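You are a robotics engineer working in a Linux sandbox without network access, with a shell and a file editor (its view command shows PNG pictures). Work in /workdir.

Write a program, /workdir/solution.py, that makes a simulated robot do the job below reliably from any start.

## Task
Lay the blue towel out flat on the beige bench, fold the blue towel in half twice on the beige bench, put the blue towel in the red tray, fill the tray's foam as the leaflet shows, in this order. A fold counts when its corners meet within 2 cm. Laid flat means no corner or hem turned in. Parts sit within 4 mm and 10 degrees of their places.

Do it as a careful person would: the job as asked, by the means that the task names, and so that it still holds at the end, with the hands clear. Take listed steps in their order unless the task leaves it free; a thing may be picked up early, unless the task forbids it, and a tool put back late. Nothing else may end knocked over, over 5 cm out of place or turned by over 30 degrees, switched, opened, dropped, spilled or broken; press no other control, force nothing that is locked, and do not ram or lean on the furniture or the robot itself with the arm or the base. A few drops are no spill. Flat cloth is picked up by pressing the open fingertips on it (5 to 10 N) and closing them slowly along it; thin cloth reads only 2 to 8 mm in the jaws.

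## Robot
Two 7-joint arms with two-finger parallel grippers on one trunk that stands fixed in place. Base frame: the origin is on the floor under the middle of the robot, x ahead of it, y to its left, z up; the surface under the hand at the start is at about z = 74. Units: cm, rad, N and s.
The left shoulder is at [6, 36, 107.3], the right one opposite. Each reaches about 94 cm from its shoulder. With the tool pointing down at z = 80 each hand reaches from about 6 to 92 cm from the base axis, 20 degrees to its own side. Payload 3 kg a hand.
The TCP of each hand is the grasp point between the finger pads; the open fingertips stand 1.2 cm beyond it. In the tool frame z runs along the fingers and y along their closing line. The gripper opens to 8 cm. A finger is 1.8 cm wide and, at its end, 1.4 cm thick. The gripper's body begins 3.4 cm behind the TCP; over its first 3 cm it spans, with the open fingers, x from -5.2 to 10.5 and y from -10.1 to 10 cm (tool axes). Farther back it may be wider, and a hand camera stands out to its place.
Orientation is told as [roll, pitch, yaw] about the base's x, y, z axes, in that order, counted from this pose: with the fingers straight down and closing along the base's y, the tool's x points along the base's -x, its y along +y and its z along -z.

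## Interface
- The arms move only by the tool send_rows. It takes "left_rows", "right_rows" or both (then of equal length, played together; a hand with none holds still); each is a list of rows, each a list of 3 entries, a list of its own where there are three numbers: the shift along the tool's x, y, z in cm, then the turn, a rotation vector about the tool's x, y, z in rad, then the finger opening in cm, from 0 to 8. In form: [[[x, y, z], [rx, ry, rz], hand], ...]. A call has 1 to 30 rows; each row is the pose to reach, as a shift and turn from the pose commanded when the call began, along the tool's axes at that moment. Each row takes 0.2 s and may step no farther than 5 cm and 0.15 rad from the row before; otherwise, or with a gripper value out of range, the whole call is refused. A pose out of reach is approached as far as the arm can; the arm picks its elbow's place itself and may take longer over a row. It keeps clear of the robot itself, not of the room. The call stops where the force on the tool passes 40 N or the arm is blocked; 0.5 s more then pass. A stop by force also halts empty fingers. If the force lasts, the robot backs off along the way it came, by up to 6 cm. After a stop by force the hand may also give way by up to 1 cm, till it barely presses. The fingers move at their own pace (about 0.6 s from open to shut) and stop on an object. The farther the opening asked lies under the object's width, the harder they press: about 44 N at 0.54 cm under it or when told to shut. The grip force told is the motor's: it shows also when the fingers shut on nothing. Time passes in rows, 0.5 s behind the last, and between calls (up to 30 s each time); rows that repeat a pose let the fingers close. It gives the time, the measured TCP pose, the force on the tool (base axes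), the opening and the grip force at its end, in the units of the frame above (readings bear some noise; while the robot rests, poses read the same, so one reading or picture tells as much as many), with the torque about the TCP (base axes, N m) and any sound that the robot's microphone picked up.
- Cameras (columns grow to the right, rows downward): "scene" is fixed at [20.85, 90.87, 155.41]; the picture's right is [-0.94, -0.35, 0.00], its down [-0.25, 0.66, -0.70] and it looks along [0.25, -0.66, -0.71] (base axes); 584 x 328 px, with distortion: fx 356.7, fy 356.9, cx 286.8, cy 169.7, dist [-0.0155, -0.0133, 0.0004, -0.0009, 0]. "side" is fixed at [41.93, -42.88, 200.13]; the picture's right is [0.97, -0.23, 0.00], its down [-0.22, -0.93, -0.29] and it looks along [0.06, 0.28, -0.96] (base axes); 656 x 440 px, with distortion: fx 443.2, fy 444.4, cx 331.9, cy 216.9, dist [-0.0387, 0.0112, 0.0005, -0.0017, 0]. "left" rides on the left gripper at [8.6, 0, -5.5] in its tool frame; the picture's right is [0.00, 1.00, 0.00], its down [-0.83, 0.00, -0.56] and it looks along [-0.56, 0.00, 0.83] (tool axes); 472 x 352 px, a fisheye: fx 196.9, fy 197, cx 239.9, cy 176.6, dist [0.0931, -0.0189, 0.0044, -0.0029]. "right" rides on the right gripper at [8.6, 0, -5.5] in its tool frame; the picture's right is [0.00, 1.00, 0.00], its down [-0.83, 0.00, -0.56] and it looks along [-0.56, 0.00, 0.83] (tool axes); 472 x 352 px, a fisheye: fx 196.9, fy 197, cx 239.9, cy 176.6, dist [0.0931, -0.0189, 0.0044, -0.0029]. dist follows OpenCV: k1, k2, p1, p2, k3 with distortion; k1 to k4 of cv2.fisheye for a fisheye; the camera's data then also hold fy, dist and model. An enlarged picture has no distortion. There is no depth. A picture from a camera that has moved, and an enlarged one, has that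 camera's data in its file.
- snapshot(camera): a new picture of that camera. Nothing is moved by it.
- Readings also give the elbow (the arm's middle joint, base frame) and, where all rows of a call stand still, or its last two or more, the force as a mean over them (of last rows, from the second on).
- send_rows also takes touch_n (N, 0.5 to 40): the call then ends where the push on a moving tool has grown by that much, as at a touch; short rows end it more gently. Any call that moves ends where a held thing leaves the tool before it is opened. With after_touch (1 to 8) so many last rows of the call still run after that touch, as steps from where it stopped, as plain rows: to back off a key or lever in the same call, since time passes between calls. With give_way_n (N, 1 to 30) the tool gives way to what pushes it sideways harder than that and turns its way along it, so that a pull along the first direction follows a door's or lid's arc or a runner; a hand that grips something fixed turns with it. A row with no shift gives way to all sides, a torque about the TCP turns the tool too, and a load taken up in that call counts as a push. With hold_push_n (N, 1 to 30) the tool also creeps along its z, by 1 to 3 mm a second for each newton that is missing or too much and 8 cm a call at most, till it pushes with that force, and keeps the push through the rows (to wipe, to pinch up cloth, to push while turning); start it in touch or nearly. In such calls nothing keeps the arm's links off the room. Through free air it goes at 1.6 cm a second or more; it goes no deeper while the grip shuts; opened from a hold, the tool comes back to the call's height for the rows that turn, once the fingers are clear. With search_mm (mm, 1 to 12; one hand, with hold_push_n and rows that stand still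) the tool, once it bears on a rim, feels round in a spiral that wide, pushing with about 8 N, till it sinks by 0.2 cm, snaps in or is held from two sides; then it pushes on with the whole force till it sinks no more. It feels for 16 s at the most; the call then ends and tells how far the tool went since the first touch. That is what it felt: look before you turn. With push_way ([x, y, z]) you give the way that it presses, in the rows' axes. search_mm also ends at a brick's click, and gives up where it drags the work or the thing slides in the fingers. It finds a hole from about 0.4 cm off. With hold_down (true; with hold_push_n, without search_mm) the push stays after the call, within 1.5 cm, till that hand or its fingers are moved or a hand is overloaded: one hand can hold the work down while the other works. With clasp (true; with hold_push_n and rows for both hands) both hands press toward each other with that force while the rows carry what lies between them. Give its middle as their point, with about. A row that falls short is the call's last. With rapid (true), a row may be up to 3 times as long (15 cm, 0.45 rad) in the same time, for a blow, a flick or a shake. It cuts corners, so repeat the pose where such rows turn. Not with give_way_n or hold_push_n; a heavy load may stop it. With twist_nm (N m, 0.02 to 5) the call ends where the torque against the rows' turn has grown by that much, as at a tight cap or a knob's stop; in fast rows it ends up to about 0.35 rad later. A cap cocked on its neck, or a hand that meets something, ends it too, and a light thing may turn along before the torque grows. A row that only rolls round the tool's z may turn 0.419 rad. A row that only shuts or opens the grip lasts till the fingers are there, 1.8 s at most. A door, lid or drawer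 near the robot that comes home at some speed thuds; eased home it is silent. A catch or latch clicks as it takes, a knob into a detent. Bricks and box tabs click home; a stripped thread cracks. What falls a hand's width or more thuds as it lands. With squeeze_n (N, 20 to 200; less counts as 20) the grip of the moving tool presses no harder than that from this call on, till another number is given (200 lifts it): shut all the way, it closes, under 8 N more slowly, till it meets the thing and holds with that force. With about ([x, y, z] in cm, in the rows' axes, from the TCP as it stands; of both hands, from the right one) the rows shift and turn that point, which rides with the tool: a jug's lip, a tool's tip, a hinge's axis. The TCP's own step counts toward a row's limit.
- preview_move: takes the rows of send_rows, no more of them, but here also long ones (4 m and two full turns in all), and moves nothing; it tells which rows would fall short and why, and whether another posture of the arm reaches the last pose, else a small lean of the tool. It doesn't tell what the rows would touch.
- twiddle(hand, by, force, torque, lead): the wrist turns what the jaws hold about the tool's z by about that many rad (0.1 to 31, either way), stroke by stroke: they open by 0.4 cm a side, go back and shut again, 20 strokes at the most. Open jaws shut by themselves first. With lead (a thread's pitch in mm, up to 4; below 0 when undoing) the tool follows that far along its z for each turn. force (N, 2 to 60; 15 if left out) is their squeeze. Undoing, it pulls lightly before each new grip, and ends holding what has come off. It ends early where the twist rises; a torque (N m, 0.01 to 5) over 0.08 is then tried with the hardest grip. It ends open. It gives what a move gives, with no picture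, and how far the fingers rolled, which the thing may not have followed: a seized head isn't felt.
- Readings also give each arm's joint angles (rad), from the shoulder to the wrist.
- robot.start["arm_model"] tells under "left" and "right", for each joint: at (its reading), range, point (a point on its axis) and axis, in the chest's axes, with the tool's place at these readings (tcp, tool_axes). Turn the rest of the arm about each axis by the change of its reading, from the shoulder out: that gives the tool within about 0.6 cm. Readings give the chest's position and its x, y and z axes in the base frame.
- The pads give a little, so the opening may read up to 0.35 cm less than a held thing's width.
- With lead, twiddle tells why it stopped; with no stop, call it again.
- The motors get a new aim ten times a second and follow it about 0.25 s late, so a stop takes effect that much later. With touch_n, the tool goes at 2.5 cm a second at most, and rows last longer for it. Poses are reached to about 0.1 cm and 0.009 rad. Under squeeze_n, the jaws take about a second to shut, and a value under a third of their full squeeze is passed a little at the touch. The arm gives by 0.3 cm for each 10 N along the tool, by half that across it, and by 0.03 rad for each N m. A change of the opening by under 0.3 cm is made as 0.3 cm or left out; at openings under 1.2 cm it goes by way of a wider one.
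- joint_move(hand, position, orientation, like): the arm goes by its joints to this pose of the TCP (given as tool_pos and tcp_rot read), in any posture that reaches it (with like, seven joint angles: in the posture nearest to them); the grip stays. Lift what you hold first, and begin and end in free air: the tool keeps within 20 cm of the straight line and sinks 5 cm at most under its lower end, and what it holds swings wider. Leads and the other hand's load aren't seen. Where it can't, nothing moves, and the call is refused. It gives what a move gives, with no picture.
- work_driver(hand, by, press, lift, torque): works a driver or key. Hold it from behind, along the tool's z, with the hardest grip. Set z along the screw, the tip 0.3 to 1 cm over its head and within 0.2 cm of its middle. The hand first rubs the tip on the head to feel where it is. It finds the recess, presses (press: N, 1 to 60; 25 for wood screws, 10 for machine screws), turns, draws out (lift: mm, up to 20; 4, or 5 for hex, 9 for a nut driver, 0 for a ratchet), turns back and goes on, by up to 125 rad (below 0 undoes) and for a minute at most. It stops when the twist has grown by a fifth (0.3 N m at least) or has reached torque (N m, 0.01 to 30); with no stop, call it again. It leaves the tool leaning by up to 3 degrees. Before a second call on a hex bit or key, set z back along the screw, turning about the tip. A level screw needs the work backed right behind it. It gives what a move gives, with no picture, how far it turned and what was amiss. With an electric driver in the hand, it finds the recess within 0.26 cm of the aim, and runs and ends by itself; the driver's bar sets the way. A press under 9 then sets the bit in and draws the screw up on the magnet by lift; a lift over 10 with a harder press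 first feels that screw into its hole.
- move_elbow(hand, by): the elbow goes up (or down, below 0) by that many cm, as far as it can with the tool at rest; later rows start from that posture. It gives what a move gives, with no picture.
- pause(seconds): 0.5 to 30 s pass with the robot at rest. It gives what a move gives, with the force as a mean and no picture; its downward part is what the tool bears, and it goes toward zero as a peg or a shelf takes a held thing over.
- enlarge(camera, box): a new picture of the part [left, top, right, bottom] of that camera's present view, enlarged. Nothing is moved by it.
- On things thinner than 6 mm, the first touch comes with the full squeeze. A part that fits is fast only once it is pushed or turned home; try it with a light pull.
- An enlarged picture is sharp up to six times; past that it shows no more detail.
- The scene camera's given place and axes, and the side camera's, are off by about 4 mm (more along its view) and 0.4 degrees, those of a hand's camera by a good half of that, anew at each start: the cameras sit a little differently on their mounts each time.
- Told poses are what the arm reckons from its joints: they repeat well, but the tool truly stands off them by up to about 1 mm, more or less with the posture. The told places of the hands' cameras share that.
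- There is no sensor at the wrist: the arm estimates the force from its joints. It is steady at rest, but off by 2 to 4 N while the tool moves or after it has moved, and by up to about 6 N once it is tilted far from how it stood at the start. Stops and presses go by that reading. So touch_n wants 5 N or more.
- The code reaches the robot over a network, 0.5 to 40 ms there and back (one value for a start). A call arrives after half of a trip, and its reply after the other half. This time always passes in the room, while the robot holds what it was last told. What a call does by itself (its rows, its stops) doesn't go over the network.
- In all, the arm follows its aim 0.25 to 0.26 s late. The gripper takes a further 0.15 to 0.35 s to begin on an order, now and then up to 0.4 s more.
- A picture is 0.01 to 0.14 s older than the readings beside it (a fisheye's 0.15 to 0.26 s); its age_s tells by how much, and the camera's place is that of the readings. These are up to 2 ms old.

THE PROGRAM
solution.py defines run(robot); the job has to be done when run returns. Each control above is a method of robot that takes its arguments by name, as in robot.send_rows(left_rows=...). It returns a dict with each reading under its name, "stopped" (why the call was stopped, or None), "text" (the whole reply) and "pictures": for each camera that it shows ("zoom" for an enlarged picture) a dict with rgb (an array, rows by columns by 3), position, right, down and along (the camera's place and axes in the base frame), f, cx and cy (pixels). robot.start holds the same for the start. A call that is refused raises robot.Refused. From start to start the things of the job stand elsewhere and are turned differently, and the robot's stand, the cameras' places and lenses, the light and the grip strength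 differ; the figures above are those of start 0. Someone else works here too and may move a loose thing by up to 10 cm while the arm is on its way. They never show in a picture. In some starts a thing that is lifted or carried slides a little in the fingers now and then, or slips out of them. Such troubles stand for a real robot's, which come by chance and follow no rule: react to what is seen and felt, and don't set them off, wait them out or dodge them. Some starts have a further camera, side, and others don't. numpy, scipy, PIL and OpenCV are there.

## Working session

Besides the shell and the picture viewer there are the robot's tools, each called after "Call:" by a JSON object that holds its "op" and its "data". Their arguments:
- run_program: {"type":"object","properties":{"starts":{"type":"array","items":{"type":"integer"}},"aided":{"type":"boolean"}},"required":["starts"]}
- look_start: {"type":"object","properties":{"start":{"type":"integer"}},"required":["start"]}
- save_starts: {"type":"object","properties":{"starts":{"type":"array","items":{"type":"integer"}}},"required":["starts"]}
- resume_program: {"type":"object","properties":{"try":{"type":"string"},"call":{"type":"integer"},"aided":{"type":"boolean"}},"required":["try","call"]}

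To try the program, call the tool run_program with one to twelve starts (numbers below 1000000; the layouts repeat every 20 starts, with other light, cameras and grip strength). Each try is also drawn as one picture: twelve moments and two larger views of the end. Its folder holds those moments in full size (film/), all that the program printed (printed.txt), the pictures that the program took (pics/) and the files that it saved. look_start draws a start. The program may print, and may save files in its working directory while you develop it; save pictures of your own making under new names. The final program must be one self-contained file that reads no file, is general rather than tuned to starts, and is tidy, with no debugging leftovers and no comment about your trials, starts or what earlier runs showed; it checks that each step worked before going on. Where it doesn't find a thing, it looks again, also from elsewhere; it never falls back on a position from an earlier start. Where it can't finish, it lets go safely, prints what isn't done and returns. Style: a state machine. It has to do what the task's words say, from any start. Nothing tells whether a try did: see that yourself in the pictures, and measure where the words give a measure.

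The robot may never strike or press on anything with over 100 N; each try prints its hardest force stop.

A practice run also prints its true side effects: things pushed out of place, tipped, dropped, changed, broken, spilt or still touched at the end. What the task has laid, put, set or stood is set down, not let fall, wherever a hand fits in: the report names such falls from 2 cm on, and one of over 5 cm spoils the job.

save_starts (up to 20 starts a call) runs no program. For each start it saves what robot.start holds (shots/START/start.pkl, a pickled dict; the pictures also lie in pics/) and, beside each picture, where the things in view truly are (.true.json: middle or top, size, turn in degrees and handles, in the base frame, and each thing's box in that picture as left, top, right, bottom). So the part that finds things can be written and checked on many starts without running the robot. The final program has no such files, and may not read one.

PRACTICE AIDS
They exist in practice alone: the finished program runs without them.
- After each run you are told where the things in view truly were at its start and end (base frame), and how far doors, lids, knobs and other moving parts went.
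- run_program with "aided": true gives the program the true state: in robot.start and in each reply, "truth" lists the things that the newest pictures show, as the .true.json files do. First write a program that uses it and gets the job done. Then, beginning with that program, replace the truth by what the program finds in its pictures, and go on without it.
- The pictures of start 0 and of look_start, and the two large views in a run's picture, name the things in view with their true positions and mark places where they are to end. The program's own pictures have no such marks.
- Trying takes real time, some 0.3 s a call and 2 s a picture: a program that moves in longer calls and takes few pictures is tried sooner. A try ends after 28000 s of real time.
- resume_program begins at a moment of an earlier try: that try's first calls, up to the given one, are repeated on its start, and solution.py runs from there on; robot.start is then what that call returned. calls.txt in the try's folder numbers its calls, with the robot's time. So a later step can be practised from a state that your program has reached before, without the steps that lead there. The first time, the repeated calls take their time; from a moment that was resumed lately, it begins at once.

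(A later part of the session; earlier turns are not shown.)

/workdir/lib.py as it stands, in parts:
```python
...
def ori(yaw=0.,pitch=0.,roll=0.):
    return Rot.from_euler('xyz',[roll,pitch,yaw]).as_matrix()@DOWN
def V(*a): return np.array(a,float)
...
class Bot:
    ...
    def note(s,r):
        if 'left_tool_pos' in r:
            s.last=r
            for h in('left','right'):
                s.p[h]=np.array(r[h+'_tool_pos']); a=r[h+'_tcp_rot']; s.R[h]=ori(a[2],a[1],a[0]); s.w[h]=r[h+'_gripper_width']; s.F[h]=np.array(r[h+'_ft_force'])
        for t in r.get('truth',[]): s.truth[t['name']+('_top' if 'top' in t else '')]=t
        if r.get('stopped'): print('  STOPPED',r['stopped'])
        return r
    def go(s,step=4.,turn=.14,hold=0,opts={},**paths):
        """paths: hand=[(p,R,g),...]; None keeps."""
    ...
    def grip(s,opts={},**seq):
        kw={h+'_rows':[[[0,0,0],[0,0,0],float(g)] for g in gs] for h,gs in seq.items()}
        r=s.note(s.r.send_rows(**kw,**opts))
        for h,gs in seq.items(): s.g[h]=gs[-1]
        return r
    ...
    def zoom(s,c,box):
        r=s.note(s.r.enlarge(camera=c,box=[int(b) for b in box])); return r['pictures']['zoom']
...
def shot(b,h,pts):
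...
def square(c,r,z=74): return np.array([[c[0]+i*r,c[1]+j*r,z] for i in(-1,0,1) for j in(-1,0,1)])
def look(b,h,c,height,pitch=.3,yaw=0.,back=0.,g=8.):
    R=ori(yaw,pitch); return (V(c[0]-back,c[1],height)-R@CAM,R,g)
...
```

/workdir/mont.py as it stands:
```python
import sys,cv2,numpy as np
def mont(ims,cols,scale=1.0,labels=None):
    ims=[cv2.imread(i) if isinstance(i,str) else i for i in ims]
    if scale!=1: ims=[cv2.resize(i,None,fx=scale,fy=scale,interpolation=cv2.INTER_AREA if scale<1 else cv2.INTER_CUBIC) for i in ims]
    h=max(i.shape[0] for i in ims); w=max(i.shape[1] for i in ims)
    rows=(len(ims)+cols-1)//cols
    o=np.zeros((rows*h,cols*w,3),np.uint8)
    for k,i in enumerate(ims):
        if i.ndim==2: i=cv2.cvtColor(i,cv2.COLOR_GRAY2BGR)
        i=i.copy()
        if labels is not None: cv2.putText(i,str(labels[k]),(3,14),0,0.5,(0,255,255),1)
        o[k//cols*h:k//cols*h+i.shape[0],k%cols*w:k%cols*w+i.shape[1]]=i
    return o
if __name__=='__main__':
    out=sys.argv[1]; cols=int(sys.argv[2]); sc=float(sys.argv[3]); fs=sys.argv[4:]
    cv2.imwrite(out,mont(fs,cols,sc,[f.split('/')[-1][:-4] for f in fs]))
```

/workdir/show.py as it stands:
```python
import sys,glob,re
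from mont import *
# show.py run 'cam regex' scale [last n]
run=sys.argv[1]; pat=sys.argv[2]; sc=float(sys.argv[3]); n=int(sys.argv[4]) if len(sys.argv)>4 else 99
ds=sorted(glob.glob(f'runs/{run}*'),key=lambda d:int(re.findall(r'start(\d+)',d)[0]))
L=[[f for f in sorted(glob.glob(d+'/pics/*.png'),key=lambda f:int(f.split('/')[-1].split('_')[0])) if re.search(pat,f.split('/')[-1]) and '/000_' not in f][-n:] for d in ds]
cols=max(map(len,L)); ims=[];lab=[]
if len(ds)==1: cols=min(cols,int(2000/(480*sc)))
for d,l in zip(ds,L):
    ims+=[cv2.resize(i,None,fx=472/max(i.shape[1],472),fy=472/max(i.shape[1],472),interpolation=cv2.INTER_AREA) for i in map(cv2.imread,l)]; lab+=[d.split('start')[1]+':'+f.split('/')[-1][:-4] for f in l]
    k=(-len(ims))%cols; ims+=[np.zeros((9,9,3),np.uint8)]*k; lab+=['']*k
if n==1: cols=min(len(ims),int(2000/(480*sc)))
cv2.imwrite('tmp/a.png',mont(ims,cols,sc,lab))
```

Call:
{"op": "run_program", "data": {"starts": [13,33,53,14,34,54], "aided": true}}

```text
start 13: the program ran to its end; ended at 36 s after 20 calls; force stops 0; side effects: none; picture: runs/006_start13/film.png
truly, at the start (base frame, cm): blue towel middle [61.5, -11.7, 75.9], its own corners [[65.2, -10.1, 74.1], [70.9, -15.6, 75.6], [65.6, -23.0, 75.1], [52.7, -3.4, 74.1]], 31% lying open; beige bench top [59.7, -7.0, 74.0], turned -90.0 degrees; red tray top [63.0, -39.0, 74.4], turned -90.0 degrees; grease tin middle [50.2, 22.5, 75.8], turned 7.0 degrees; oil bottle middle [42.0, 32.1, 78.3], turned -12.0 degrees; threadlock bottle middle [61.6, 21.7, 77.5], turned 20.0 degrees; bit case middle [49.5, 34.5, 76.1], turned -66.0 degrees; earplug case middle [62.0, 33.5, 76.0], turned 24.0 degrees; air coupling middle [41.5, 38.9, 76.1], turned 105.0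 degrees; leaflet middle [75.8, 31.4, 88.3], turned -94.0 degrees; red tray middle [56.5, -39.0, 75.5], turned -90.0 degrees
truly, at the end (base frame, cm): blue towel middle [59.2, -21.0, 75.8], its own corners [[66.7, -10.0, 74.1], [68.0, -26.9, 77.1], [38.7, -23.2, 74.1], [66.2, -30.1, 77.1]], 30% lying open; beige bench top [59.7, -7.0, 74.0], turned -90.0 degrees; red tray top [63.0, -39.0, 74.4], turned -90.0 degrees; grease tin middle [50.2, 22.5, 75.8], turned 7.0 degrees; oil bottle middle [42.0, 32.1, 78.3], turned -12.0 degrees; threadlock bottle middle [61.6, 21.7, 77.5], turned 20.0 degrees; bit case middle [49.5, 34.5, 76.1], turned -66.0 degrees; earplug case middle [62.0, 33.5, 76.0], turned 24.0 degrees; air coupling middle [41.5, 38.9, 76.1], turned 105.0 degrees; leaflet middle [75.8, 31.4, 88.3], turned -94.0 degrees; red tray middle [56.5, -39.0, 75.5], turned -90.0 degrees

start 33: the program ran to its end; ended at 36 s after 20 calls; force stops 0; side effects: none; picture: runs/006_start33/film.png
truly, at the start (base frame, cm): blue towel middle [61.5, -11.7, 75.9], its own corners [[65.2, -10.1, 74.1], [70.9, -15.6, 75.6], [65.6, -23.0, 75.1], [52.7, -3.4, 74.1]], 31% lying open; beige bench top [59.7, -7.0, 74.0], turned -90.0 degrees; red tray top [63.0, -39.0, 74.4], turned -90.0 degrees; grease tin middle [50.2, 22.5, 75.8], turned 7.0 degrees; oil bottle middle [42.0, 32.1, 78.3], turned -12.0 degrees; threadlock bottle middle [61.6, 21.7, 77.5], turned 20.0 degrees; bit case middle [49.5, 34.5, 76.1], turned -66.0 degrees; earplug case middle [62.0, 33.5, 76.0], turned 24.0 degrees; air coupling middle [41.5, 38.9, 76.1], turned 105.0 degrees; leaflet middle [75.8, 31.4, 88.3], turned -94.0 degrees; red tray middle [56.5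, -39.0, 75.5], turned -90.0 degrees
truly, at the end (base frame, cm): blue towel middle [55.8, 2.4, 75.7], its own corners [[66.4, 9.8, 75.5], [59.6, -1.4, 74.3], [66.7, 3.3, 74.5], [39.2, 4.2, 74.1]], 30% lying open; beige bench top [59.7, -7.0, 74.0], turned -90.0 degrees; red tray top [63.0, -39.0, 74.4], turned -90.0 degrees; grease tin middle [50.2, 22.5, 75.8], turned 7.0 degrees; oil bottle middle [42.0, 32.1, 78.3], turned -12.0 degrees; threadlock bottle middle [61.6, 21.7, 77.5], turned 20.0 degrees; bit case middle [49.5, 34.5, 76.1], turned -66.0 degrees; earplug case middle [62.0, 33.5, 76.0], turned 24.0 degrees; air coupling middle [41.5, 38.9, 76.1], turned 105.0 degrees; leaflet middle [75.8, 31.4, 88.3], turned -94.0 degrees; red tray middle [56.5, -39.0, 75.5], turned -90.0 degrees

start 53: the program ran to its end; ended at 24 s after 20 calls; force stops 0; side effects: none; picture: runs/006_start53/film.png
truly, at the start (base frame, cm): blue towel middle [61.5, -11.7, 75.9], its own corners [[65.2, -10.1, 74.1], [70.9, -15.6, 75.6], [65.6, -23.0, 75.1], [52.7, -3.4, 74.1]], 31% lying open; beige bench top [59.7, -7.0, 74.0], turned -90.0 degrees; red tray top [63.0, -39.0, 74.4], turned -90.0 degrees; grease tin middle [50.2, 22.5, 75.8], turned 7.0 degrees; oil bottle middle [42.0, 32.1, 78.3], turned -12.0 degrees; threadlock bottle middle [61.6, 21.7, 77.5], turned 20.0 degrees; bit case middle [49.5, 34.5, 76.1], turned -66.0 degrees; earplug case middle [62.0, 33.5, 76.0], turned 24.0 degrees; air coupling middle [41.5, 38.9, 76.1], turned 105.0 degrees; leaflet middle [75.8, 31.4, 88.3], turned -94.0 degrees; red tray middle [56.5, -39.0, 75.5], turned -90.0 degrees
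truly, at the end (base frame, cm): blue towel middle [61.5, -11.7, 75.9], its own corners [[65.2, -10.1, 74.1], [70.9, -15.6, 75.6], [65.6, -23.0, 75.1], [52.7, -3.4, 74.1]], 31% lying open; beige bench top [59.7, -7.0, 74.0], turned -90.0 degrees; red tray top [63.0, -39.0, 74.4], turned -90.0 degrees; grease tin middle [50.2, 22.5, 75.8], turned 7.0 degrees; oil bottle middle [42.0, 32.1, 78.3], turned -12.0 degrees; threadlock bottle middle [61.6, 21.7, 77.5], turned 20.0 degrees; bit case middle [49.5, 34.5, 76.1], turned -66.0 degrees; earplug case middle [62.0, 33.5, 76.0], turned 24.0 degrees; air coupling middle [41.5, 38.9, 76.1], turned 105.0 degrees; leaflet middle [75.8, 31.4, 88.3], turned -94.0 degrees; red tray middle [56.5, -39.0, 75.5], turned -90.0 degrees

start 14: the program ran to its end; ended at 36 s after 20 calls; force stops 0; side effects: none; picture: runs/006_start14/film.png
truly, at the start (base frame, cm): blue towel middle [61.0, 5.8, 76.0], its own corners [[63.7, 6.4, 74.4], [69.7, 1.3, 74.2], [65.2, -5.0, 74.1], [50.7, 15.3, 74.3]], 31% lying open; beige bench top [59.8, 3.0, 74.0], turned -90.0 degrees; red tray top [63.0, -29.0, 74.4], turned -90.0 degrees; grease tin middle [51.9, 40.5, 75.8], turned 171.0 degrees; oil bottle middle [41.1, 25.3, 78.3], turned 20.0 degrees; threadlock bottle middle [56.0, 31.1, 77.5], turned -148.0 degrees; bit case middle [40.4, 32.0, 76.1], turned -1.0 degrees; earplug case middle [58.9, 21.0, 76.0], turned 142.0 degrees; air coupling middle [49.1, 49.5, 76.1], turned 173.0 degrees; red tray middle [56.5, -29.0, 75.5], turned -90.0 degrees; leaflet middle [76.3, 36.4, 88.3], turned -89.0 degrees
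truly, at the end (base frame, cm): blue towel middle [56.1, 11.5, 75.7], its own corners [[68.4, 10.1, 77.2], [59.5, 6.6, 74.1], [65.2, 6.4, 75.8], [39.1, 13.8, 76.7]], 27% lying open; beige bench top [59.8, 3.0, 74.0], turned -90.0 degrees; red tray top [63.0, -29.0, 74.4], turned -90.0 degrees; grease tin middle [51.9, 40.5, 75.8], turned 171.0 degrees; oil bottle middle [41.1, 25.3, 78.3], turned 20.0 degrees; threadlock bottle middle [56.0, 31.1, 77.5], turned -148.0 degrees; bit case middle [40.4, 32.0, 76.1], turned -1.0 degrees; earplug case middle [58.9, 21.0, 76.0], turned 142.0 degrees; air coupling middle [49.1, 49.5, 76.1], turned 173.0 degrees; leaflet middle [76.3, 36.4, 88.3], turned -89.0 degrees; red tray middle [56.5, -29.0, 75.5], turned -90.0 degrees

start 34: the program ran to its end; ended at 34 s after 20 calls; force stops 0; side effects: none; picture: runs/006_start34/film.png
truly, at the start (base frame, cm): blue towel middle [61.0, 5.8, 76.0], its own corners [[63.7, 6.4, 74.4], [69.7, 1.3, 74.2], [65.2, -5.0, 74.1], [50.7, 15.3, 74.3]], 31% lying open; beige bench top [59.8, 3.0, 74.0], turned -90.0 degrees; red tray top [63.0, -29.0, 74.4], turned -90.0 degrees; grease tin middle [51.9, 40.5, 75.8], turned 171.0 degrees; oil bottle middle [41.1, 25.3, 78.3], turned 20.0 degrees; threadlock bottle middle [56.0, 31.1, 77.5], turned -148.0 degrees; bit case middle [40.4, 32.0, 76.1], turned -1.0 degrees; earplug case middle [58.9, 21.0, 76.0], turned 142.0 degrees; air coupling middle [49.1, 49.5, 76.1], turned 173.0 degrees; leaflet middle [76.3, 36.4, 88.3], turned -89.0 degrees; red tray middle [56.5, -29.0, 75.5], turned -90.0 degrees
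truly, at the end (base frame, cm): blue towel middle [53.2, -0.4, 74.4], its own corners [[67.3, 15.3, 75.4], [69.3, -16.9, 74.7], [37.5, -15.5, 74.1], [37.2, 14.7, 74.1]], 90% lying open; beige bench top [59.8, 3.0, 74.0], turned -90.0 degrees; red tray top [63.0, -29.0, 74.4], turned -90.0 degrees; grease tin middle [51.9, 40.5, 75.8], turned 171.0 degrees; oil bottle middle [41.1, 25.3, 78.3], turned 20.0 degrees; threadlock bottle middle [56.0, 31.1, 77.5], turned -148.0 degrees; bit case middle [40.4, 32.0, 76.1], turned -1.0 degrees; earplug case middle [58.9, 21.0, 76.0], turned 142.0 degrees; air coupling middle [49.1, 49.5, 76.1], turned 173.0 degrees; leaflet middle [76.3, 36.4, 88.3], turned -89.0 degrees; red tray middle [56.5, -29.0, 75.5], turned -90.0 degrees

start 54: the program ran to its end; ended at 29 s after 20 calls; force stops 0; side effects: none; picture: runs/006_start54/film.png
truly, at the start (base frame, cm): blue towel middle [61.0, 5.8, 76.0], its own corners [[63.7, 6.4, 74.4], [69.7, 1.3, 74.2], [65.2, -5.0, 74.1], [50.7, 15.3, 74.3]], 31% lying open; beige bench top [59.8, 3.0, 74.0], turned -90.0 degrees; red tray top [63.0, -29.0, 74.4], turned -90.0 degrees; grease tin middle [51.9, 40.5, 75.8], turned 171.0 degrees; oil bottle middle [41.1, 25.3, 78.3], turned 20.0 degrees; threadlock bottle middle [56.0, 31.1, 77.5], turned -148.0 degrees; bit case middle [40.4, 32.0, 76.1], turned -1.0 degrees; earplug case middle [58.9, 21.0, 76.0], turned 142.0 degrees; air coupling middle [49.1, 49.5, 76.1], turned 173.0 degrees; leaflet middle [76.3, 36.4, 88.3], turned -89.0 degrees; red tray middle [56.5, -29.0, 75.5], turned -90.0 degrees
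truly, at the end (base frame, cm): blue towel middle [61.0, 5.8, 76.0], its own corners [[63.7, 6.4, 74.4], [69.7, 1.3, 74.2], [65.2, -5.0, 74.1], [50.7, 15.3, 74.3]], 31% lying open; beige bench top [59.8, 3.0, 74.0], turned -90.0 degrees; red tray top [63.0, -29.0, 74.4], turned -90.0 degrees; grease tin middle [51.9, 40.5, 75.8], turned 171.0 degrees; oil bottle middle [41.1, 25.3, 78.3], turned 20.0 degrees; threadlock bottle middle [56.0, 31.1, 77.5], turned -148.0 degrees; bit case middle [40.4, 32.0, 76.1], turned -1.0 degrees; earplug case middle [58.9, 21.0, 76.0], turned 142.0 degrees; air coupling middle [49.1, 49.5, 76.1], turned 173.0 degrees; leaflet middle [76.3, 36.4, 88.3], turned -89.0 degrees; red tray middle [56.5, -29.0, 75.5], turned -90.0 degrees
```

```bash
cd /workdir; for d in runs/006*; do echo $d; cut -c1-260 $d/log.txt | grep -v '^\[start\|^\[low\|^\[far' | sed 's/F \[[^]]*, /Fz[/g'; done; python3 show.py 006 . 0.5
```

```text
runs/006_start13
right [ 63.41918437 -21.40985976] [-0.99836614  0.05714057] (np.float64(1.5136246144210883), np.float64(0.0))
left [52.78297231 -4.83002521] [-0.42761782 -0.90395962] (np.float64(-0.44185585483037815), np.float64(5.551115123125783e-17))
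[press] sim 7.5 real 12 l [52.84, -4.76, 75.48] w 3.53 Fz[3.1] r [63.4, -21.43, 75.42] w 3.55 Fz[9.6] | towel [[65.2, -10.1, 74.1], [70.9, -15.8, 75.7], [65.7, -23.0, 74.0], [52.7, -3.2, 74.0]] 0.31 79.7
[pinch] sim 19.3 real 52 l [52.87, -4.78, 75.38] w 0.0 Fz[6.9] r [63.52, -21.48, 75.95] w 0.62 Fz[6.9] | towel [[65.2, -10.1, 74.1], [71.1, -15.4, 75.6], [65.4, -23.0, 74.1], [52.3, -3.5, 74.1]] 0.28 79.8
3.1 21.5
[lift] sim 20.3 real 59 l [52.79, -4.71, 83.05] w 0.0 Fz[-0.9] r [63.43, -21.43, 83.51] w 0.22 Fz[1.7] | towel [[65.3, -10.1, 74.1], [71.2, -15.3, 75.5], [63.4, -22.6, 80.2], [51.1, -4.0, 74.1]] 0.27 83.5
[hang] sim 23.9 real 74 l [58.08, 2.27, 109.89] w 0.0 Fz[0.3] r [57.99, -23.16, 110.06] w 0.19 Fz[-0.7] | towel [[66.3, -10.1, 74.1], [62.0, -30.2, 80.8], [56.4, -24.5, 107.6], [52.7, -27.9, 82.6]] 0.14 109.4
[laid] sim 31.2 real 108 l [39.07, 2.09, 76.56] w 0.0 Fz[1.3] r [39.0, -23.16, 76.56] w 0.19 Fz[0.4] | towel [[66.7, -10.0, 74.1], [68.0, -26.9, 77.1], [38.7, -23.2, 74.1], [66.2, -30.1, 77.1]] 0.3 79.4
[open] sim 32.5 real 115 l [39.06, 2.09, 76.55] w 3.5 Fz[1.3] r [39.0, -23.16, 76.5] w 3.5 Fz[-0.9] | towel [[66.7, -10.0, 74.1], [68.0, -26.9, 77.1], [38.7, -23.2, 74.1], [66.2, -30.1, 77.1]] 0.3 79.4
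[end] sim 35.8 real 118 l [44.93, 38.17, 107.94] w 7.99 Fz[0.6] r [57.6, -10.63, 108.18] w 7.97 Fz[2.1] | towel [[66.7, -10.0, 74.1], [68.0, -26.9, 77.1], [38.7, -23.2, 74.1], [66.2, -30.1, 77.1]] 0.3 79.4
[end] sim 35.8 real 119 l [44.93, 38.17, 107.94] w 7.99 Fz[0.6] r [57.6, -10.63, 108.18] w 7.97 Fz[2.1] | towel [[66.7, -10.0, 74.1], [68.0, -26.9, 77.1], [38.7, -23.2, 74.1], [66.2, -30.1, 77.1]] 0.3 79.4
runs/006_start14
right [62.96743944 -3.21928504] [-0.99987801  0.01561944] (np.float64(1.5551762556599065), np.float64(0.0))
left [51.43993316 12.42791987] [-0.34604885 -0.9382165 ] (np.float64(-0.35335646951001753), np.float64(-5.551115123125783e-17))
[press] sim 8.6 real 13 l [51.47, 12.43, 75.41] w 3.53 Fz[4.8] r [62.94, -3.24, 75.53] w 3.53 Fz[2.2] | towel [[63.7, 6.4, 74.4], [69.8, 1.2, 74.4], [65.2, -5.0, 74.1], [50.7, 15.3, 74.1]] 0.31 80.1
[pinch] sim 19.7 real 56 l [51.53, 12.37, 75.41] w 0.24 Fz[11.5] r [62.98, -3.22, 75.37] w 0.1 Fz[7.2] | towel [[63.7, 6.4, 74.4], [69.8, 1.2, 74.3], [63.8, -5.5, 74.1], [50.5, 14.3, 74.1]] 0.3 80.1
6.0 1.6
[lift] sim 20.6 real 63 l [51.42, 12.42, 83.05] w 0.24 Fz[-2.3] r [62.94, -3.17, 83.08] w 0.07 Fz[0.5] | towel [[63.9, 6.4, 74.3], [69.8, 1.2, 74.3], [62.3, -6.6, 74.2], [50.6, 14.6, 81.3]] 0.31 82.9
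[hang] sim 24.4 real 78 l [58.0, 12.16, 109.99] w 0.24 Fz[-1.2] r [58.1, -13.37, 110.07] w 0.07 Fz[-1.0] | towel [[65.6, 11.7, 78.2], [60.8, 5.5, 74.5], [58.0, 10.8, 80.9], [56.5, 13.7, 107.7]] 0.13 109.8
[laid] sim 31.8 real 112 l [39.15, 12.24, 76.54] w 0.24 Fz[0.4] r [39.01, -13.11, 76.44] w 0.07 Fz[1.4] | towel [[68.5, 10.4, 77.1], [59.5, 6.6, 74.1], [65.1, 6.4, 76.0], [38.0, 13.8, 74.5]] 0.28 79.6
[open] sim 32.9 real 119 l [39.15, 12.24, 76.53] w 3.53 Fz[-0.4] r [39.01, -13.11, 76.44] w 3.46 Fz[1.3] | towel [[68.4, 10.1, 77.2], [59.5, 6.6, 74.1], [65.2, 6.4, 75.8], [39.9, 12.3, 77.7]] 0.27 79.5
[end] sim 36.0 real 127 l [44.99, 37.98, 107.96] w 7.98 Fz[-0.9] r [57.67, -0.62, 108.29] w 8.01 Fz[0.8] | towel [[68.4, 10.1, 77.2], [59.5, 6.6, 74.1], [65.2, 6.4, 75.8], [39.1, 13.8, 76.7]] 0.27 79.5
[end] sim 36.0 real 128 l [44.99, 37.98, 107.96] w 7.98 Fz[-0.9] r [57.67, -0.62, 108.29] w 8.01 Fz[0.8] | towel [[68.4, 10.1, 77.2], [59.5, 6.6, 74.1], [65.2, 6.4, 75.8], [39.1, 13.8, 76.7]] 0.27 79.5
runs/006_start33
right [ 63.80033494 -21.431428  ] [-0.99852491  0.05429557] (np.float64(3.0872703728694697), np.float64(1.5707963267948963))
left [53.28543707 -4.83427608] [-0.41421613 -0.91017855] (np.float64(-1.9978777352370098), np.float64(-1.5707963267948966))
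[press] sim 10.2 real 15 l [53.38, -4.85, 75.42] w 3.55 Fz[8.1] r [63.89, -21.43, 75.41] w 3.53 Fz[4.6] | towel [[65.2, -10.1, 74.1], [71.2, -15.9, 76.1], [65.7, -23.0, 74.2], [52.3, -2.9, 74.0]] 0.32 79.7
[pinch] sim 18.0 real 47 l [53.33, -4.83, 75.43] w 0.25 Fz[7.1] r [64.01, -21.35, 75.38] w 0.82 Fz[6.9] | towel [[65.3, -10.1, 74.1], [71.4, -15.8, 76.0], [65.9, -21.7, 74.1], [53.8, -3.6, 74.0]] 0.29 79.6
16.0 2.4
[lift] sim 19.6 real 56 l [53.36, -4.74, 83.1] w 0.25 Fz[1.6] r [63.98, -21.4, 82.99] w 0.0 Fz[-0.4] | towel [[65.3, -10.1, 74.1], [71.6, -15.7, 75.8], [65.5, -23.0, 74.8], [54.4, -3.2, 80.7]] 0.3 83.2
[hang] sim 23.1 real 72 l [57.88, 2.33, 110.02] w 0.25 Fz[0.0] r [57.77, -23.15, 110.0] w 0.0 Fz[0.7] | towel [[59.3, 5.3, 81.0], [59.1, -1.2, 74.1], [61.7, 3.5, 80.9], [57.3, 4.4, 107.2]] 0.13 110.1
[laid] sim 29.8 real 106 l [38.84, 2.21, 76.65] w 0.25 Fz[3.9] r [39.01, -23.19, 76.53] w 0.0 Fz[1.7] | towel [[66.3, 9.5, 75.6], [59.6, -1.4, 74.3], [66.3, 3.4, 74.9], [39.5, 4.3, 74.3]] 0.29 79.2
[open] sim 32.1 real 117 l [38.87, 2.21, 76.56] w 3.55 Fz[1.3] r [39.03, -23.18, 76.32] w 3.51 Fz[2.7] | towel [[66.4, 9.7, 75.6], [59.6, -1.4, 74.3], [66.6, 3.3, 74.8], [39.3, 4.1, 74.3]] 0.29 79.0
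[end] sim 35.6 real 123 l [45.07, 38.05, 107.98] w 8.0 Fz[-0.2] r [57.55, -10.47, 108.17] w 7.96 Fz[-0.1] | towel [[66.4, 9.8, 75.5], [59.6, -1.4, 74.3], [66.7, 3.3, 74.5], [39.2, 4.2, 74.1]] 0.3 78.9
[end] sim 35.6 real 125 l [45.07, 38.05, 107.98] w 8.0 Fz[-0.2] r [57.55, -10.47, 108.17] w 7.96 Fz[-0.1] | towel [[66.4, 9.8, 75.5], [59.6, -1.4, 74.3], [66.7, 3.3, 74.5], [39.2, 4.2, 74.1]] 0.3 78.9
runs/006_start34
right [63.02110573 -3.3570489 ] [-0.99989179  0.01471114] (np.float64(3.1268809788652767), np.float64(1.5707963267948968))
left [51.54529294 12.72079339] [-0.33969158 -0.94053688] (np.float64(-1.9173852850964979), np.float64(-1.5707963267948966))
[press] sim 10.3 real 14 l [51.5, 12.72, 75.41] w 3.53 Fz[5.4] r [62.94, -3.32, 75.43] w 3.51 Fz[6.6] | towel [[64.0, 6.4, 74.1], [70.0, 1.4, 74.5], [65.2, -5.3, 74.1], [50.7, 15.3, 74.1]] 0.31 80.0
[pinch] sim 17.8 real 46 l [51.58, 12.7, 75.37] w 0.25 Fz[7.1] r [63.01, -3.25, 75.4] w 0.26 Fz[7.0] | towel [[64.1, 6.3, 74.2], [70.1, 1.5, 74.4], [65.4, -3.4, 74.1], [52.3, 14.7, 74.1]] 0.3 79.9
37.3 13.3
[lift] sim 18.8 real 55 l [51.49, 12.84, 83.06] w 0.25 Fz[-1.6] r [63.04, -3.42, 82.93] w 0.26 Fz[0.5] | towel [[65.0, 6.2, 74.1], [70.4, 1.5, 74.1], [65.4, -3.5, 81.6], [52.2, 14.9, 81.8]] 0.31 83.4
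[hang] sim 22.5 real 71 l [57.98, 12.28, 110.02] w 0.25 Fz[-1.0] r [57.96, -13.23, 110.13] w 0.26 Fz[0.2] | towel [[54.2, 15.0, 78.8], [58.7, -16.0, 78.5], [58.0, -15.3, 108.9], [58.0, 14.4, 108.8]] 0.13 110.4
[laid] sim 28.8 real 101 l [39.0, 12.14, 76.72] w 0.25 Fz[1.1] r [38.97, -13.19, 76.59] w 0.26 Fz[-0.9] | towel [[67.3, 15.3, 75.1], [69.3, -16.9, 74.7], [39.0, -15.2, 75.3], [39.0, 14.2, 75.4]] 0.87 77.3
[open] sim 30.1 real 110 l [38.96, 12.15, 76.69] w 3.55 Fz[1.0] r [38.96, -13.21, 76.57] w 3.46 Fz[-0.8] | towel [[67.3, 15.3, 75.4], [69.3, -16.9, 74.7], [37.5, -15.5, 74.1], [37.2, 14.7, 74.1]] 0.9 77.1
[end] sim 33.7 real 114 l [44.94, 37.97, 108.05] w 8.0 Fz[-0.9] r [57.73, -0.52, 108.27] w 8.0 Fz[0.2] | towel [[67.3, 15.3, 75.4], [69.3, -16.9, 74.7], [37.5, -15.5, 74.1], [37.2, 14.7, 74.1]] 0.9 77.1
[end] sim 33.7 real 115 l [44.94, 37.97, 108.05] w 8.0 Fz[-0.9] r [57.73, -0.52, 108.27] w 8.0 Fz[0.2] | towel [[67.3, 15.3, 75.4], [69.3, -16.9, 74.7], [37.5, -15.5, 74.1], [37.2, 14.7, 74.1]] 0.9 77.1
runs/006_start53
right [ 63.85577965 -20.98759106] [-0.99834924  0.05743515] (np.float64(3.8695240469002368), np.float64(2.3561944901923453))
left [53.28734445 -4.74637597] [-0.43327583 -0.90126137] (np.float64(-2.804318825701857), np.float64(-2.356194490192345))
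[press] sim 8.4 real 11 l [52.75, -1.77, 91.56] w 3.45 Fz[0.8] r [63.95, -20.58, 91.55] w 3.45 Fz[1.5] | towel [[65.2, -10.1, 74.1], [70.9, -15.6, 75.6], [65.6, -23.0, 75.1], [52.7, -3.4, 74.1]] 0.31 79.8
[pinch] sim 10.2 real 17 l [52.74, -1.77, 91.14] w 0.0 Fz[0.7] r [63.96, -20.57, 91.26] w 0.0 Fz[0.5] | towel [[65.2, -10.1, 74.1], [70.9, -15.6, 75.6], [65.6, -23.0, 75.1], [52.7, -3.4, 74.1]] 0.31 79.8
20.1 20.6
[lift] sim 11.1 real 20 l [52.72, -1.66, 98.36] w 0.0 Fz[0.5] r [63.94, -20.53, 99.3] w 0.0 Fz[-0.3] | towel [[65.2, -10.1, 74.1], [70.9, -15.6, 75.6], [65.6, -23.0, 75.1], [52.7, -3.4, 74.1]] 0.31 79.8
[hang] sim 11.8 real 21 l [53.17, -1.37, 99.33] w 0.0 Fz[0.2] r [63.93, -20.54, 99.28] w 0.0 Fz[-0.3] | towel [[65.2, -10.1, 74.1], [70.9, -15.6, 75.6], [65.6, -23.0, 75.1], [52.7, -3.4, 74.1]] 0.31 79.8
[laid] sim 18.3 real 29 l [38.92, 2.17, 76.35] w 0.0 Fz[0.2] r [38.93, -23.29, 76.53] w 0.0 Fz[-0.6] | towel [[65.2, -10.1, 74.1], [70.9, -15.6, 75.6], [65.6, -23.0, 75.1], [52.7, -3.4, 74.1]] 0.31 79.8
[open] sim 19.4 real 33 l [38.96, 2.17, 76.39] w 3.5 Fz[-0.1] r [38.98, -23.29, 76.51] w 3.5 Fz[-0.5] | towel [[65.2, -10.1, 74.1], [70.9, -15.6, 75.6], [65.6, -23.0, 75.1], [52.7, -3.4, 74.1]] 0.31 79.8
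[end] sim 24.2 real 39 l [44.89, 38.17, 107.91] w 7.96 Fz[-0.2] r [57.49, -10.42, 108.17] w 7.96 Fz[-1.2] | towel [[65.2, -10.1, 74.1], [70.9, -15.6, 75.6], [65.6, -23.0, 75.1], [52.7, -3.4, 74.1]] 0.31 79.8
[end] sim 24.2 real 40 l [44.89, 38.17, 107.91] w 7.96 Fz[-0.2] r [57.49, -10.42, 108.17] w 7.96 Fz[-1.2] | towel [[65.2, -10.1, 74.1], [70.9, -15.6, 75.6], [65.6, -23.0, 75.1], [52.7, -3.4, 74.1]] 0.31 79.8
runs/006_start54
right [63.4132432  -3.08618884] [-0.99952661  0.03076627] (np.float64(3.8962196864319427), np.float64(2.3561944901923457))
left [52.13522218 12.79179156] [-0.34938012 -0.93698107] (np.float64(-2.7131039379840045), np.float64(-2.3561944901923453))
  STOPPED stopped in row 18 (left hand): the arm was blocked (arm near the other arm); the commanded pose is now the measured one
[press] sim 8.7 real 10 l [50.95, 17.2, 93.41] w 3.53 Fz[1.1] r [63.82, -1.76, 93.16] w 3.46 Fz[2.6] | towel [[63.7, 6.4, 74.4], [69.7, 1.3, 74.2], [65.2, -5.0, 74.1], [50.7, 15.3, 74.3]] 0.31 80.1
[pinch] sim 10.9 real 16 l [50.94, 17.2, 92.78] w 0.0 Fz[1.7] r [63.83, -1.75, 92.69] w 0.0 Fz[1.3] | towel [[63.7, 6.4, 74.4], [69.7, 1.3, 74.2], [65.2, -5.0, 74.1], [50.7, 15.3, 74.3]] 0.31 80.1
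27.7 30.4
[lift] sim 11.9 real 19 l [50.91, 17.25, 100.8] w 0.0 Fz[0.2] r [63.82, -1.82, 100.69] w 0.0 Fz[1.0] | towel [[63.7, 6.4, 74.4], [69.7, 1.3, 74.2], [65.2, -5.0, 74.1], [50.7, 15.3, 74.3]] 0.31 80.1
[hang] sim 14.7 real 24 l [51.88, 16.56, 102.17] w 0.0 Fz[-0.3] r [63.18, -3.03, 101.75] w 0.0 Fz[-1.1] | towel [[63.7, 6.4, 74.4], [69.7, 1.3, 74.2], [65.2, -5.0, 74.1], [50.7, 15.3, 74.3]] 0.31 80.1
[laid] sim 23.5 real 34 l [39.1, 12.15, 76.39] w 0.0 Fz[1.9] r [38.96, -13.28, 76.61] w 0.0 Fz[1.4] | towel [[63.7, 6.4, 74.4], [69.7, 1.3, 74.2], [65.2, -5.0, 74.1], [50.7, 15.3, 74.3]] 0.31 80.1
[open] sim 24.7 real 38 l [39.1, 12.15, 76.39] w 3.5 Fz[1.9] r [39.02, -13.37, 76.59] w 3.5 Fz[1.7] | towel [[63.7, 6.4, 74.4], [69.7, 1.3, 74.2], [65.2, -5.0, 74.1], [50.7, 15.3, 74.3]] 0.31 80.1
[end] sim 29.0 real 45 l [44.83, 38.07, 107.97] w 7.94 Fz[-0.2] r [57.69, -0.67, 108.22] w 7.94 Fz[-0.4] | towel [[63.7, 6.4, 74.4], [69.7, 1.3, 74.2], [65.2, -5.0, 74.1], [50.7, 15.3, 74.3]] 0.31 80.1
[end] sim 29.0 real 46 l [44.83, 38.07, 107.97] w 7.94 Fz[-0.2] r [57.69, -0.67, 108.22] w 7.94 Fz[-0.4] | towel [[63.7, 6.4, 74.4], [69.7, 1.3, 74.2], [65.2, -5.0, 74.1], [50.7, 15.3, 74.3]] 0.31 80.1
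```

View /workdir/tmp/a.png

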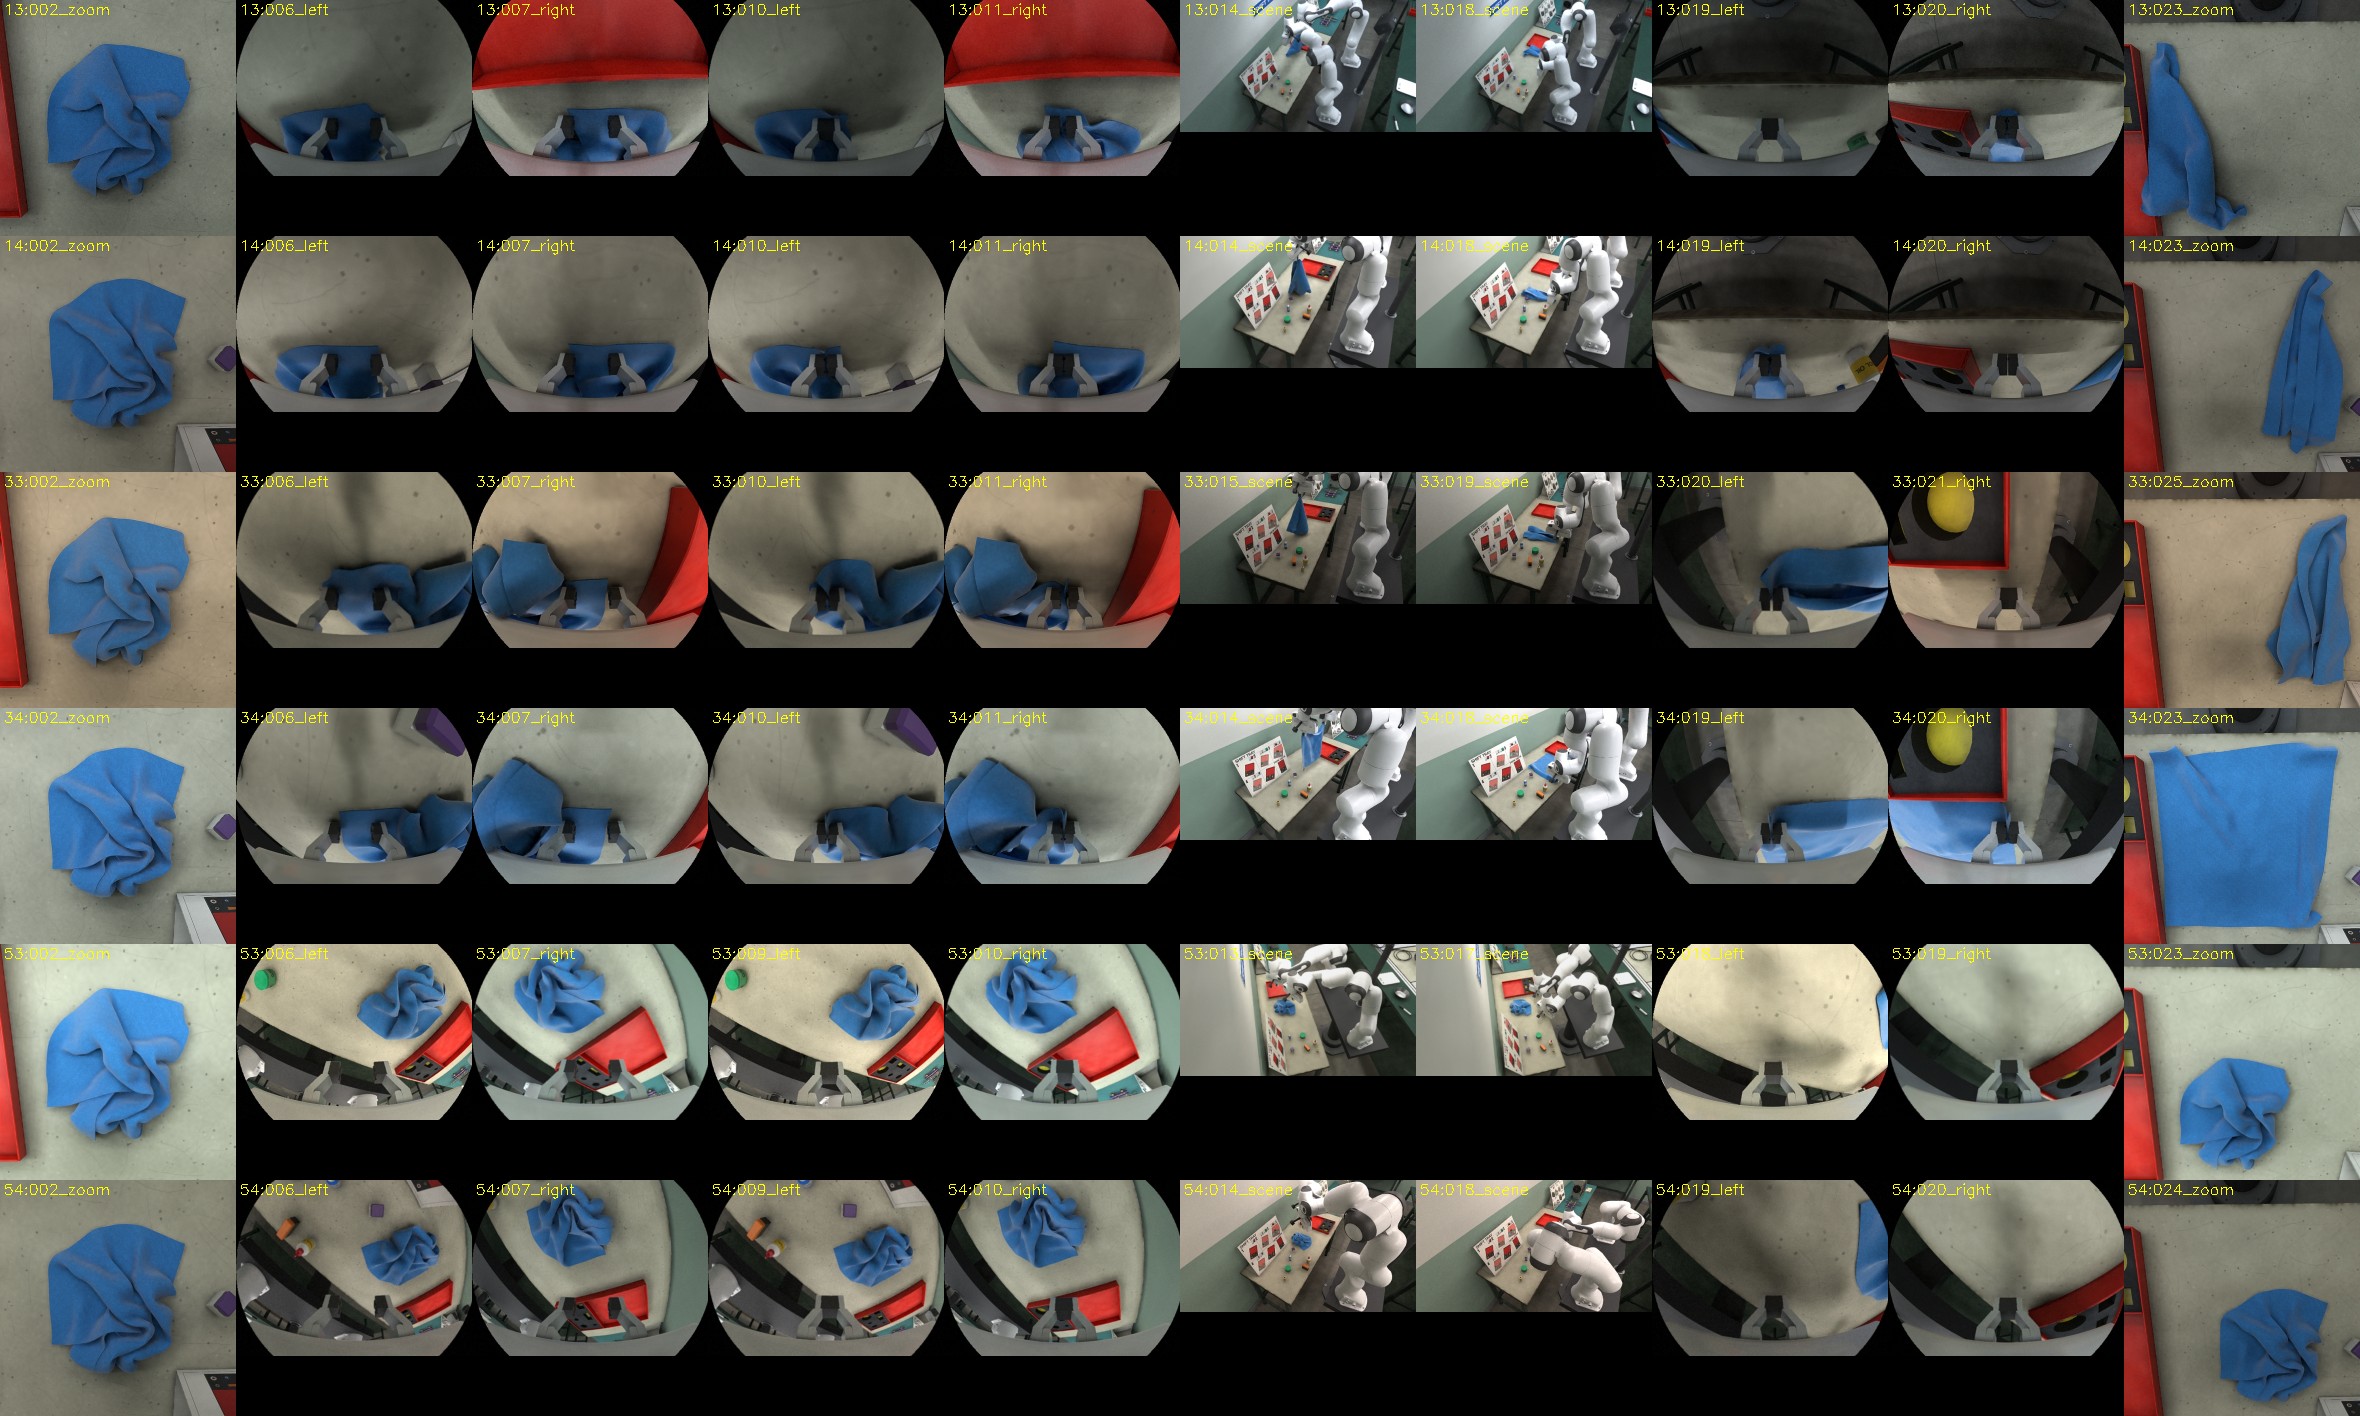

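```bash
cd /workdir; tail -3 runs/006_start34/calls.txt; cat >> lib.py <<'E'
def brief(b,h,tag):
    t=b.truth.get('blue towel',{})
    print(f"  {tag}: t {b.last['time']} z {b.p[h][2]:.2f} w {b.w[h]} gf {b.last[h+'_grip_force']} Fz {b.F[h][2]} top {t.get('top_z')}")
def fingers(b,h): return b.zoom(h,[170,180,310,300])
E
cat > solution.py <<'E'
import sys,os
sys.path.insert(0,'/workdir')
from lib import *
def run(robot):
    sys.stdout=open('log.txt','w',buffering=1)
    b=Bot(robot); h='right'
    tests=[('A one step',V(66.5,-13.5),0,4.5,7,[0],{}),
           ('B squeeze',V(58,-13.5),0,4.5,7,[0],dict(squeeze_n=40)),
           ('C 5N',V(50,-13),0,4.5,5,[0],dict(squeeze_n=200)),
           ('D 10N',V(66,-3),1.57,4.5,10,[0],{}),
           ('E pos',V(66,5),1.57,4.5,None,None,{}),
           ('F mid',V(52,3),0,6,7,[0],{}),]
    for name,q,yaw,g,F,seq,o in tests:
        print(name)
        b.go(right=[(V(*q,82),ori(yaw),g),(V(*q,75.8),)])
        b.grip(opts=dict(hold_push_n=F or 7,**o),right=[g]*3); brief(b,h,'press')
        if F: b.grip(opts=dict(hold_push_n=F),right=seq); brief(b,h,'close')
        else:
            b.note(robot.send_rows(right_rows=[[[0.01*i,0,0],[0,0,0],float(x)] for i,x in enumerate(np.linspace(g,0,7)[1:],1)])); b.g[h]=0; brief(b,h,'close')
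        b.note(robot.pause(seconds=.5)); brief(b,h,'pause')
        fingers(b,h)
        b.go(right=(b.p[h]+V(0,0,4),)); brief(b,h,'lift'); fingers(b,h)
        b.go(right=(V(*q,76),)); b.grip(right=[g]); b.go(right=(V(*q,82),))
    b.go(right=look(b,'right',V(53,0),116,back=2)); shot(b,'right',square(V(53,0),19))
E
```

```text
18 30.1 s send_rows
19 33.7 s send_rows
20 33.7 s enlarge
```

Call:
{"op": "resume_program", "data": {"try": "runs/006_start34", "call": 20, "aided": true}}

```text
start 34: the program ran to its end; ended at 104 s after 62 calls; force stops 0; side effects: none; picture: runs/007_start34/film.png
truly, at the start (base frame, cm): blue towel middle [61.0, 5.8, 76.0], its own corners [[63.7, 6.4, 74.4], [69.7, 1.3, 74.2], [65.2, -5.0, 74.1], [50.7, 15.3, 74.3]], 31% lying open; beige bench top [59.8, 3.0, 74.0], turned -90.0 degrees; red tray top [63.0, -29.0, 74.4], turned -90.0 degrees; grease tin middle [51.9, 40.5, 75.8], turned 171.0 degrees; oil bottle middle [41.1, 25.3, 78.3], turned 20.0 degrees; threadlock bottle middle [56.0, 31.1, 77.5], turned -148.0 degrees; bit case middle [40.4, 32.0, 76.1], turned -1.0 degrees; earplug case middle [58.9, 21.0, 76.0], turned 142.0 degrees; air coupling middle [49.1, 49.5, 76.1], turned 173.0 degrees; leaflet middle [76.3, 36.4, 88.3], turned -89.0 degrees; red tray middle [56.5, -29.0, 75.5], turned -90.0 degrees
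truly, at the end (base frame, cm): blue towel middle [55.3, -0.3, 74.6], its own corners [[70.0, 10.2, 74.1], [70.1, -15.8, 74.1], [38.8, -14.2, 74.1], [41.7, 14.8, 74.1]], 77% lying open; beige bench top [59.8, 3.0, 74.0], turned -90.0 degrees; red tray top [63.0, -29.0, 74.4], turned -90.0 degrees; grease tin middle [51.9, 40.5, 75.8], turned 171.0 degrees; oil bottle middle [41.1, 25.3, 78.3], turned 20.0 degrees; threadlock bottle middle [56.0, 31.1, 77.5], turned -148.0 degrees; bit case middle [40.4, 32.0, 76.1], turned -1.0 degrees; earplug case middle [58.9, 21.0, 76.0], turned 142.0 degrees; air coupling middle [49.1, 49.5, 76.1], turned 173.0 degrees; leaflet middle [76.3, 36.4, 88.3], turned -89.0 degrees; red tray middle [56.5, -29.0, 75.5], turned -90.0 degrees
```

```bash
cd /workdir; ls runs | tail -1; cat runs/007*/log.txt; python3 show.py 007 zoom 0.6
```

```text
007_start34
A one step
  press: t 37.6 z 75.60 w 4.46 gf 0.0 Fz 5.3 top 77.1
  close: t 40.1 z 75.39 w 0.0 gf 28.3 Fz 7.0 top 76.9
  pause: t 41.1 z 75.39 w 0.0 gf 29.4 Fz 6.9 top 76.9
  lift: t 42.7 z 79.14 w 0.0 gf 28.8 Fz 0.5 top 76.9
B squeeze
  press: t 49.3 z 75.79 w 4.46 gf 0.0 Fz 6.3 top 76.9
  close: t 50.6 z 75.41 w 0.0 gf 26.5 Fz 2.9 top 76.9
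  pause: t 51.7 z 75.41 w 0.0 gf 26.5 Fz 3.0 top 76.9
  lift: t 52.6 z 79.32 w 0.0 gf 26.5 Fz 0.0 top 76.9
C 5N
  press: t 58.4 z 75.43 w 4.48 gf 0.0 Fz 1.6 top 76.9
  close: t 61.0 z 75.39 w 0.26 gf 8.4 Fz 3.3 top 76.6
  pause: t 62.0 z 75.38 w 0.26 gf 8.5 Fz 8.4 top 76.6
  lift: t 63.0 z 79.17 w 0.26 gf 9.1 Fz -0.2 top 79.4
D 10N
  press: t 70.3 z 75.40 w 4.51 gf 0.0 Fz 9.9 top 76.5
  close: t 72.4 z 75.40 w 0.23 gf 25.4 Fz 10.0 top 76.3
  pause: t 73.5 z 75.40 w 0.23 gf 25.8 Fz 10.3 top 76.3
  lift: t 74.4 z 78.82 w 0.23 gf 25.0 Fz 0.1 top 79.0
E pos
  press: t 80.6 z 75.37 w 4.46 gf 0.0 Fz 7.6 top 77.3
  close: t 84.2 z 75.40 w 0.24 gf 33.1 Fz 5.6 top 77.2
  pause: t 85.2 z 75.40 w 0.24 gf 33.2 Fz 5.7 top 77.2
  lift: t 86.0 z 79.06 w 0.24 gf 32.8 Fz -0.1 top 80.0
F mid
  press: t 94.0 z 75.35 w 5.98 gf 0.0 Fz 7.3 top 77.5
  close: t 96.8 z 75.36 w 0.22 gf 37.1 Fz 7.7 top 77.5
  pause: t 97.8 z 75.36 w 0.22 gf 36.4 Fz 7.7 top 77.5
  lift: t 98.6 z 79.06 w 0.21 gf 36.5 Fz -0.3 top 79.3
```

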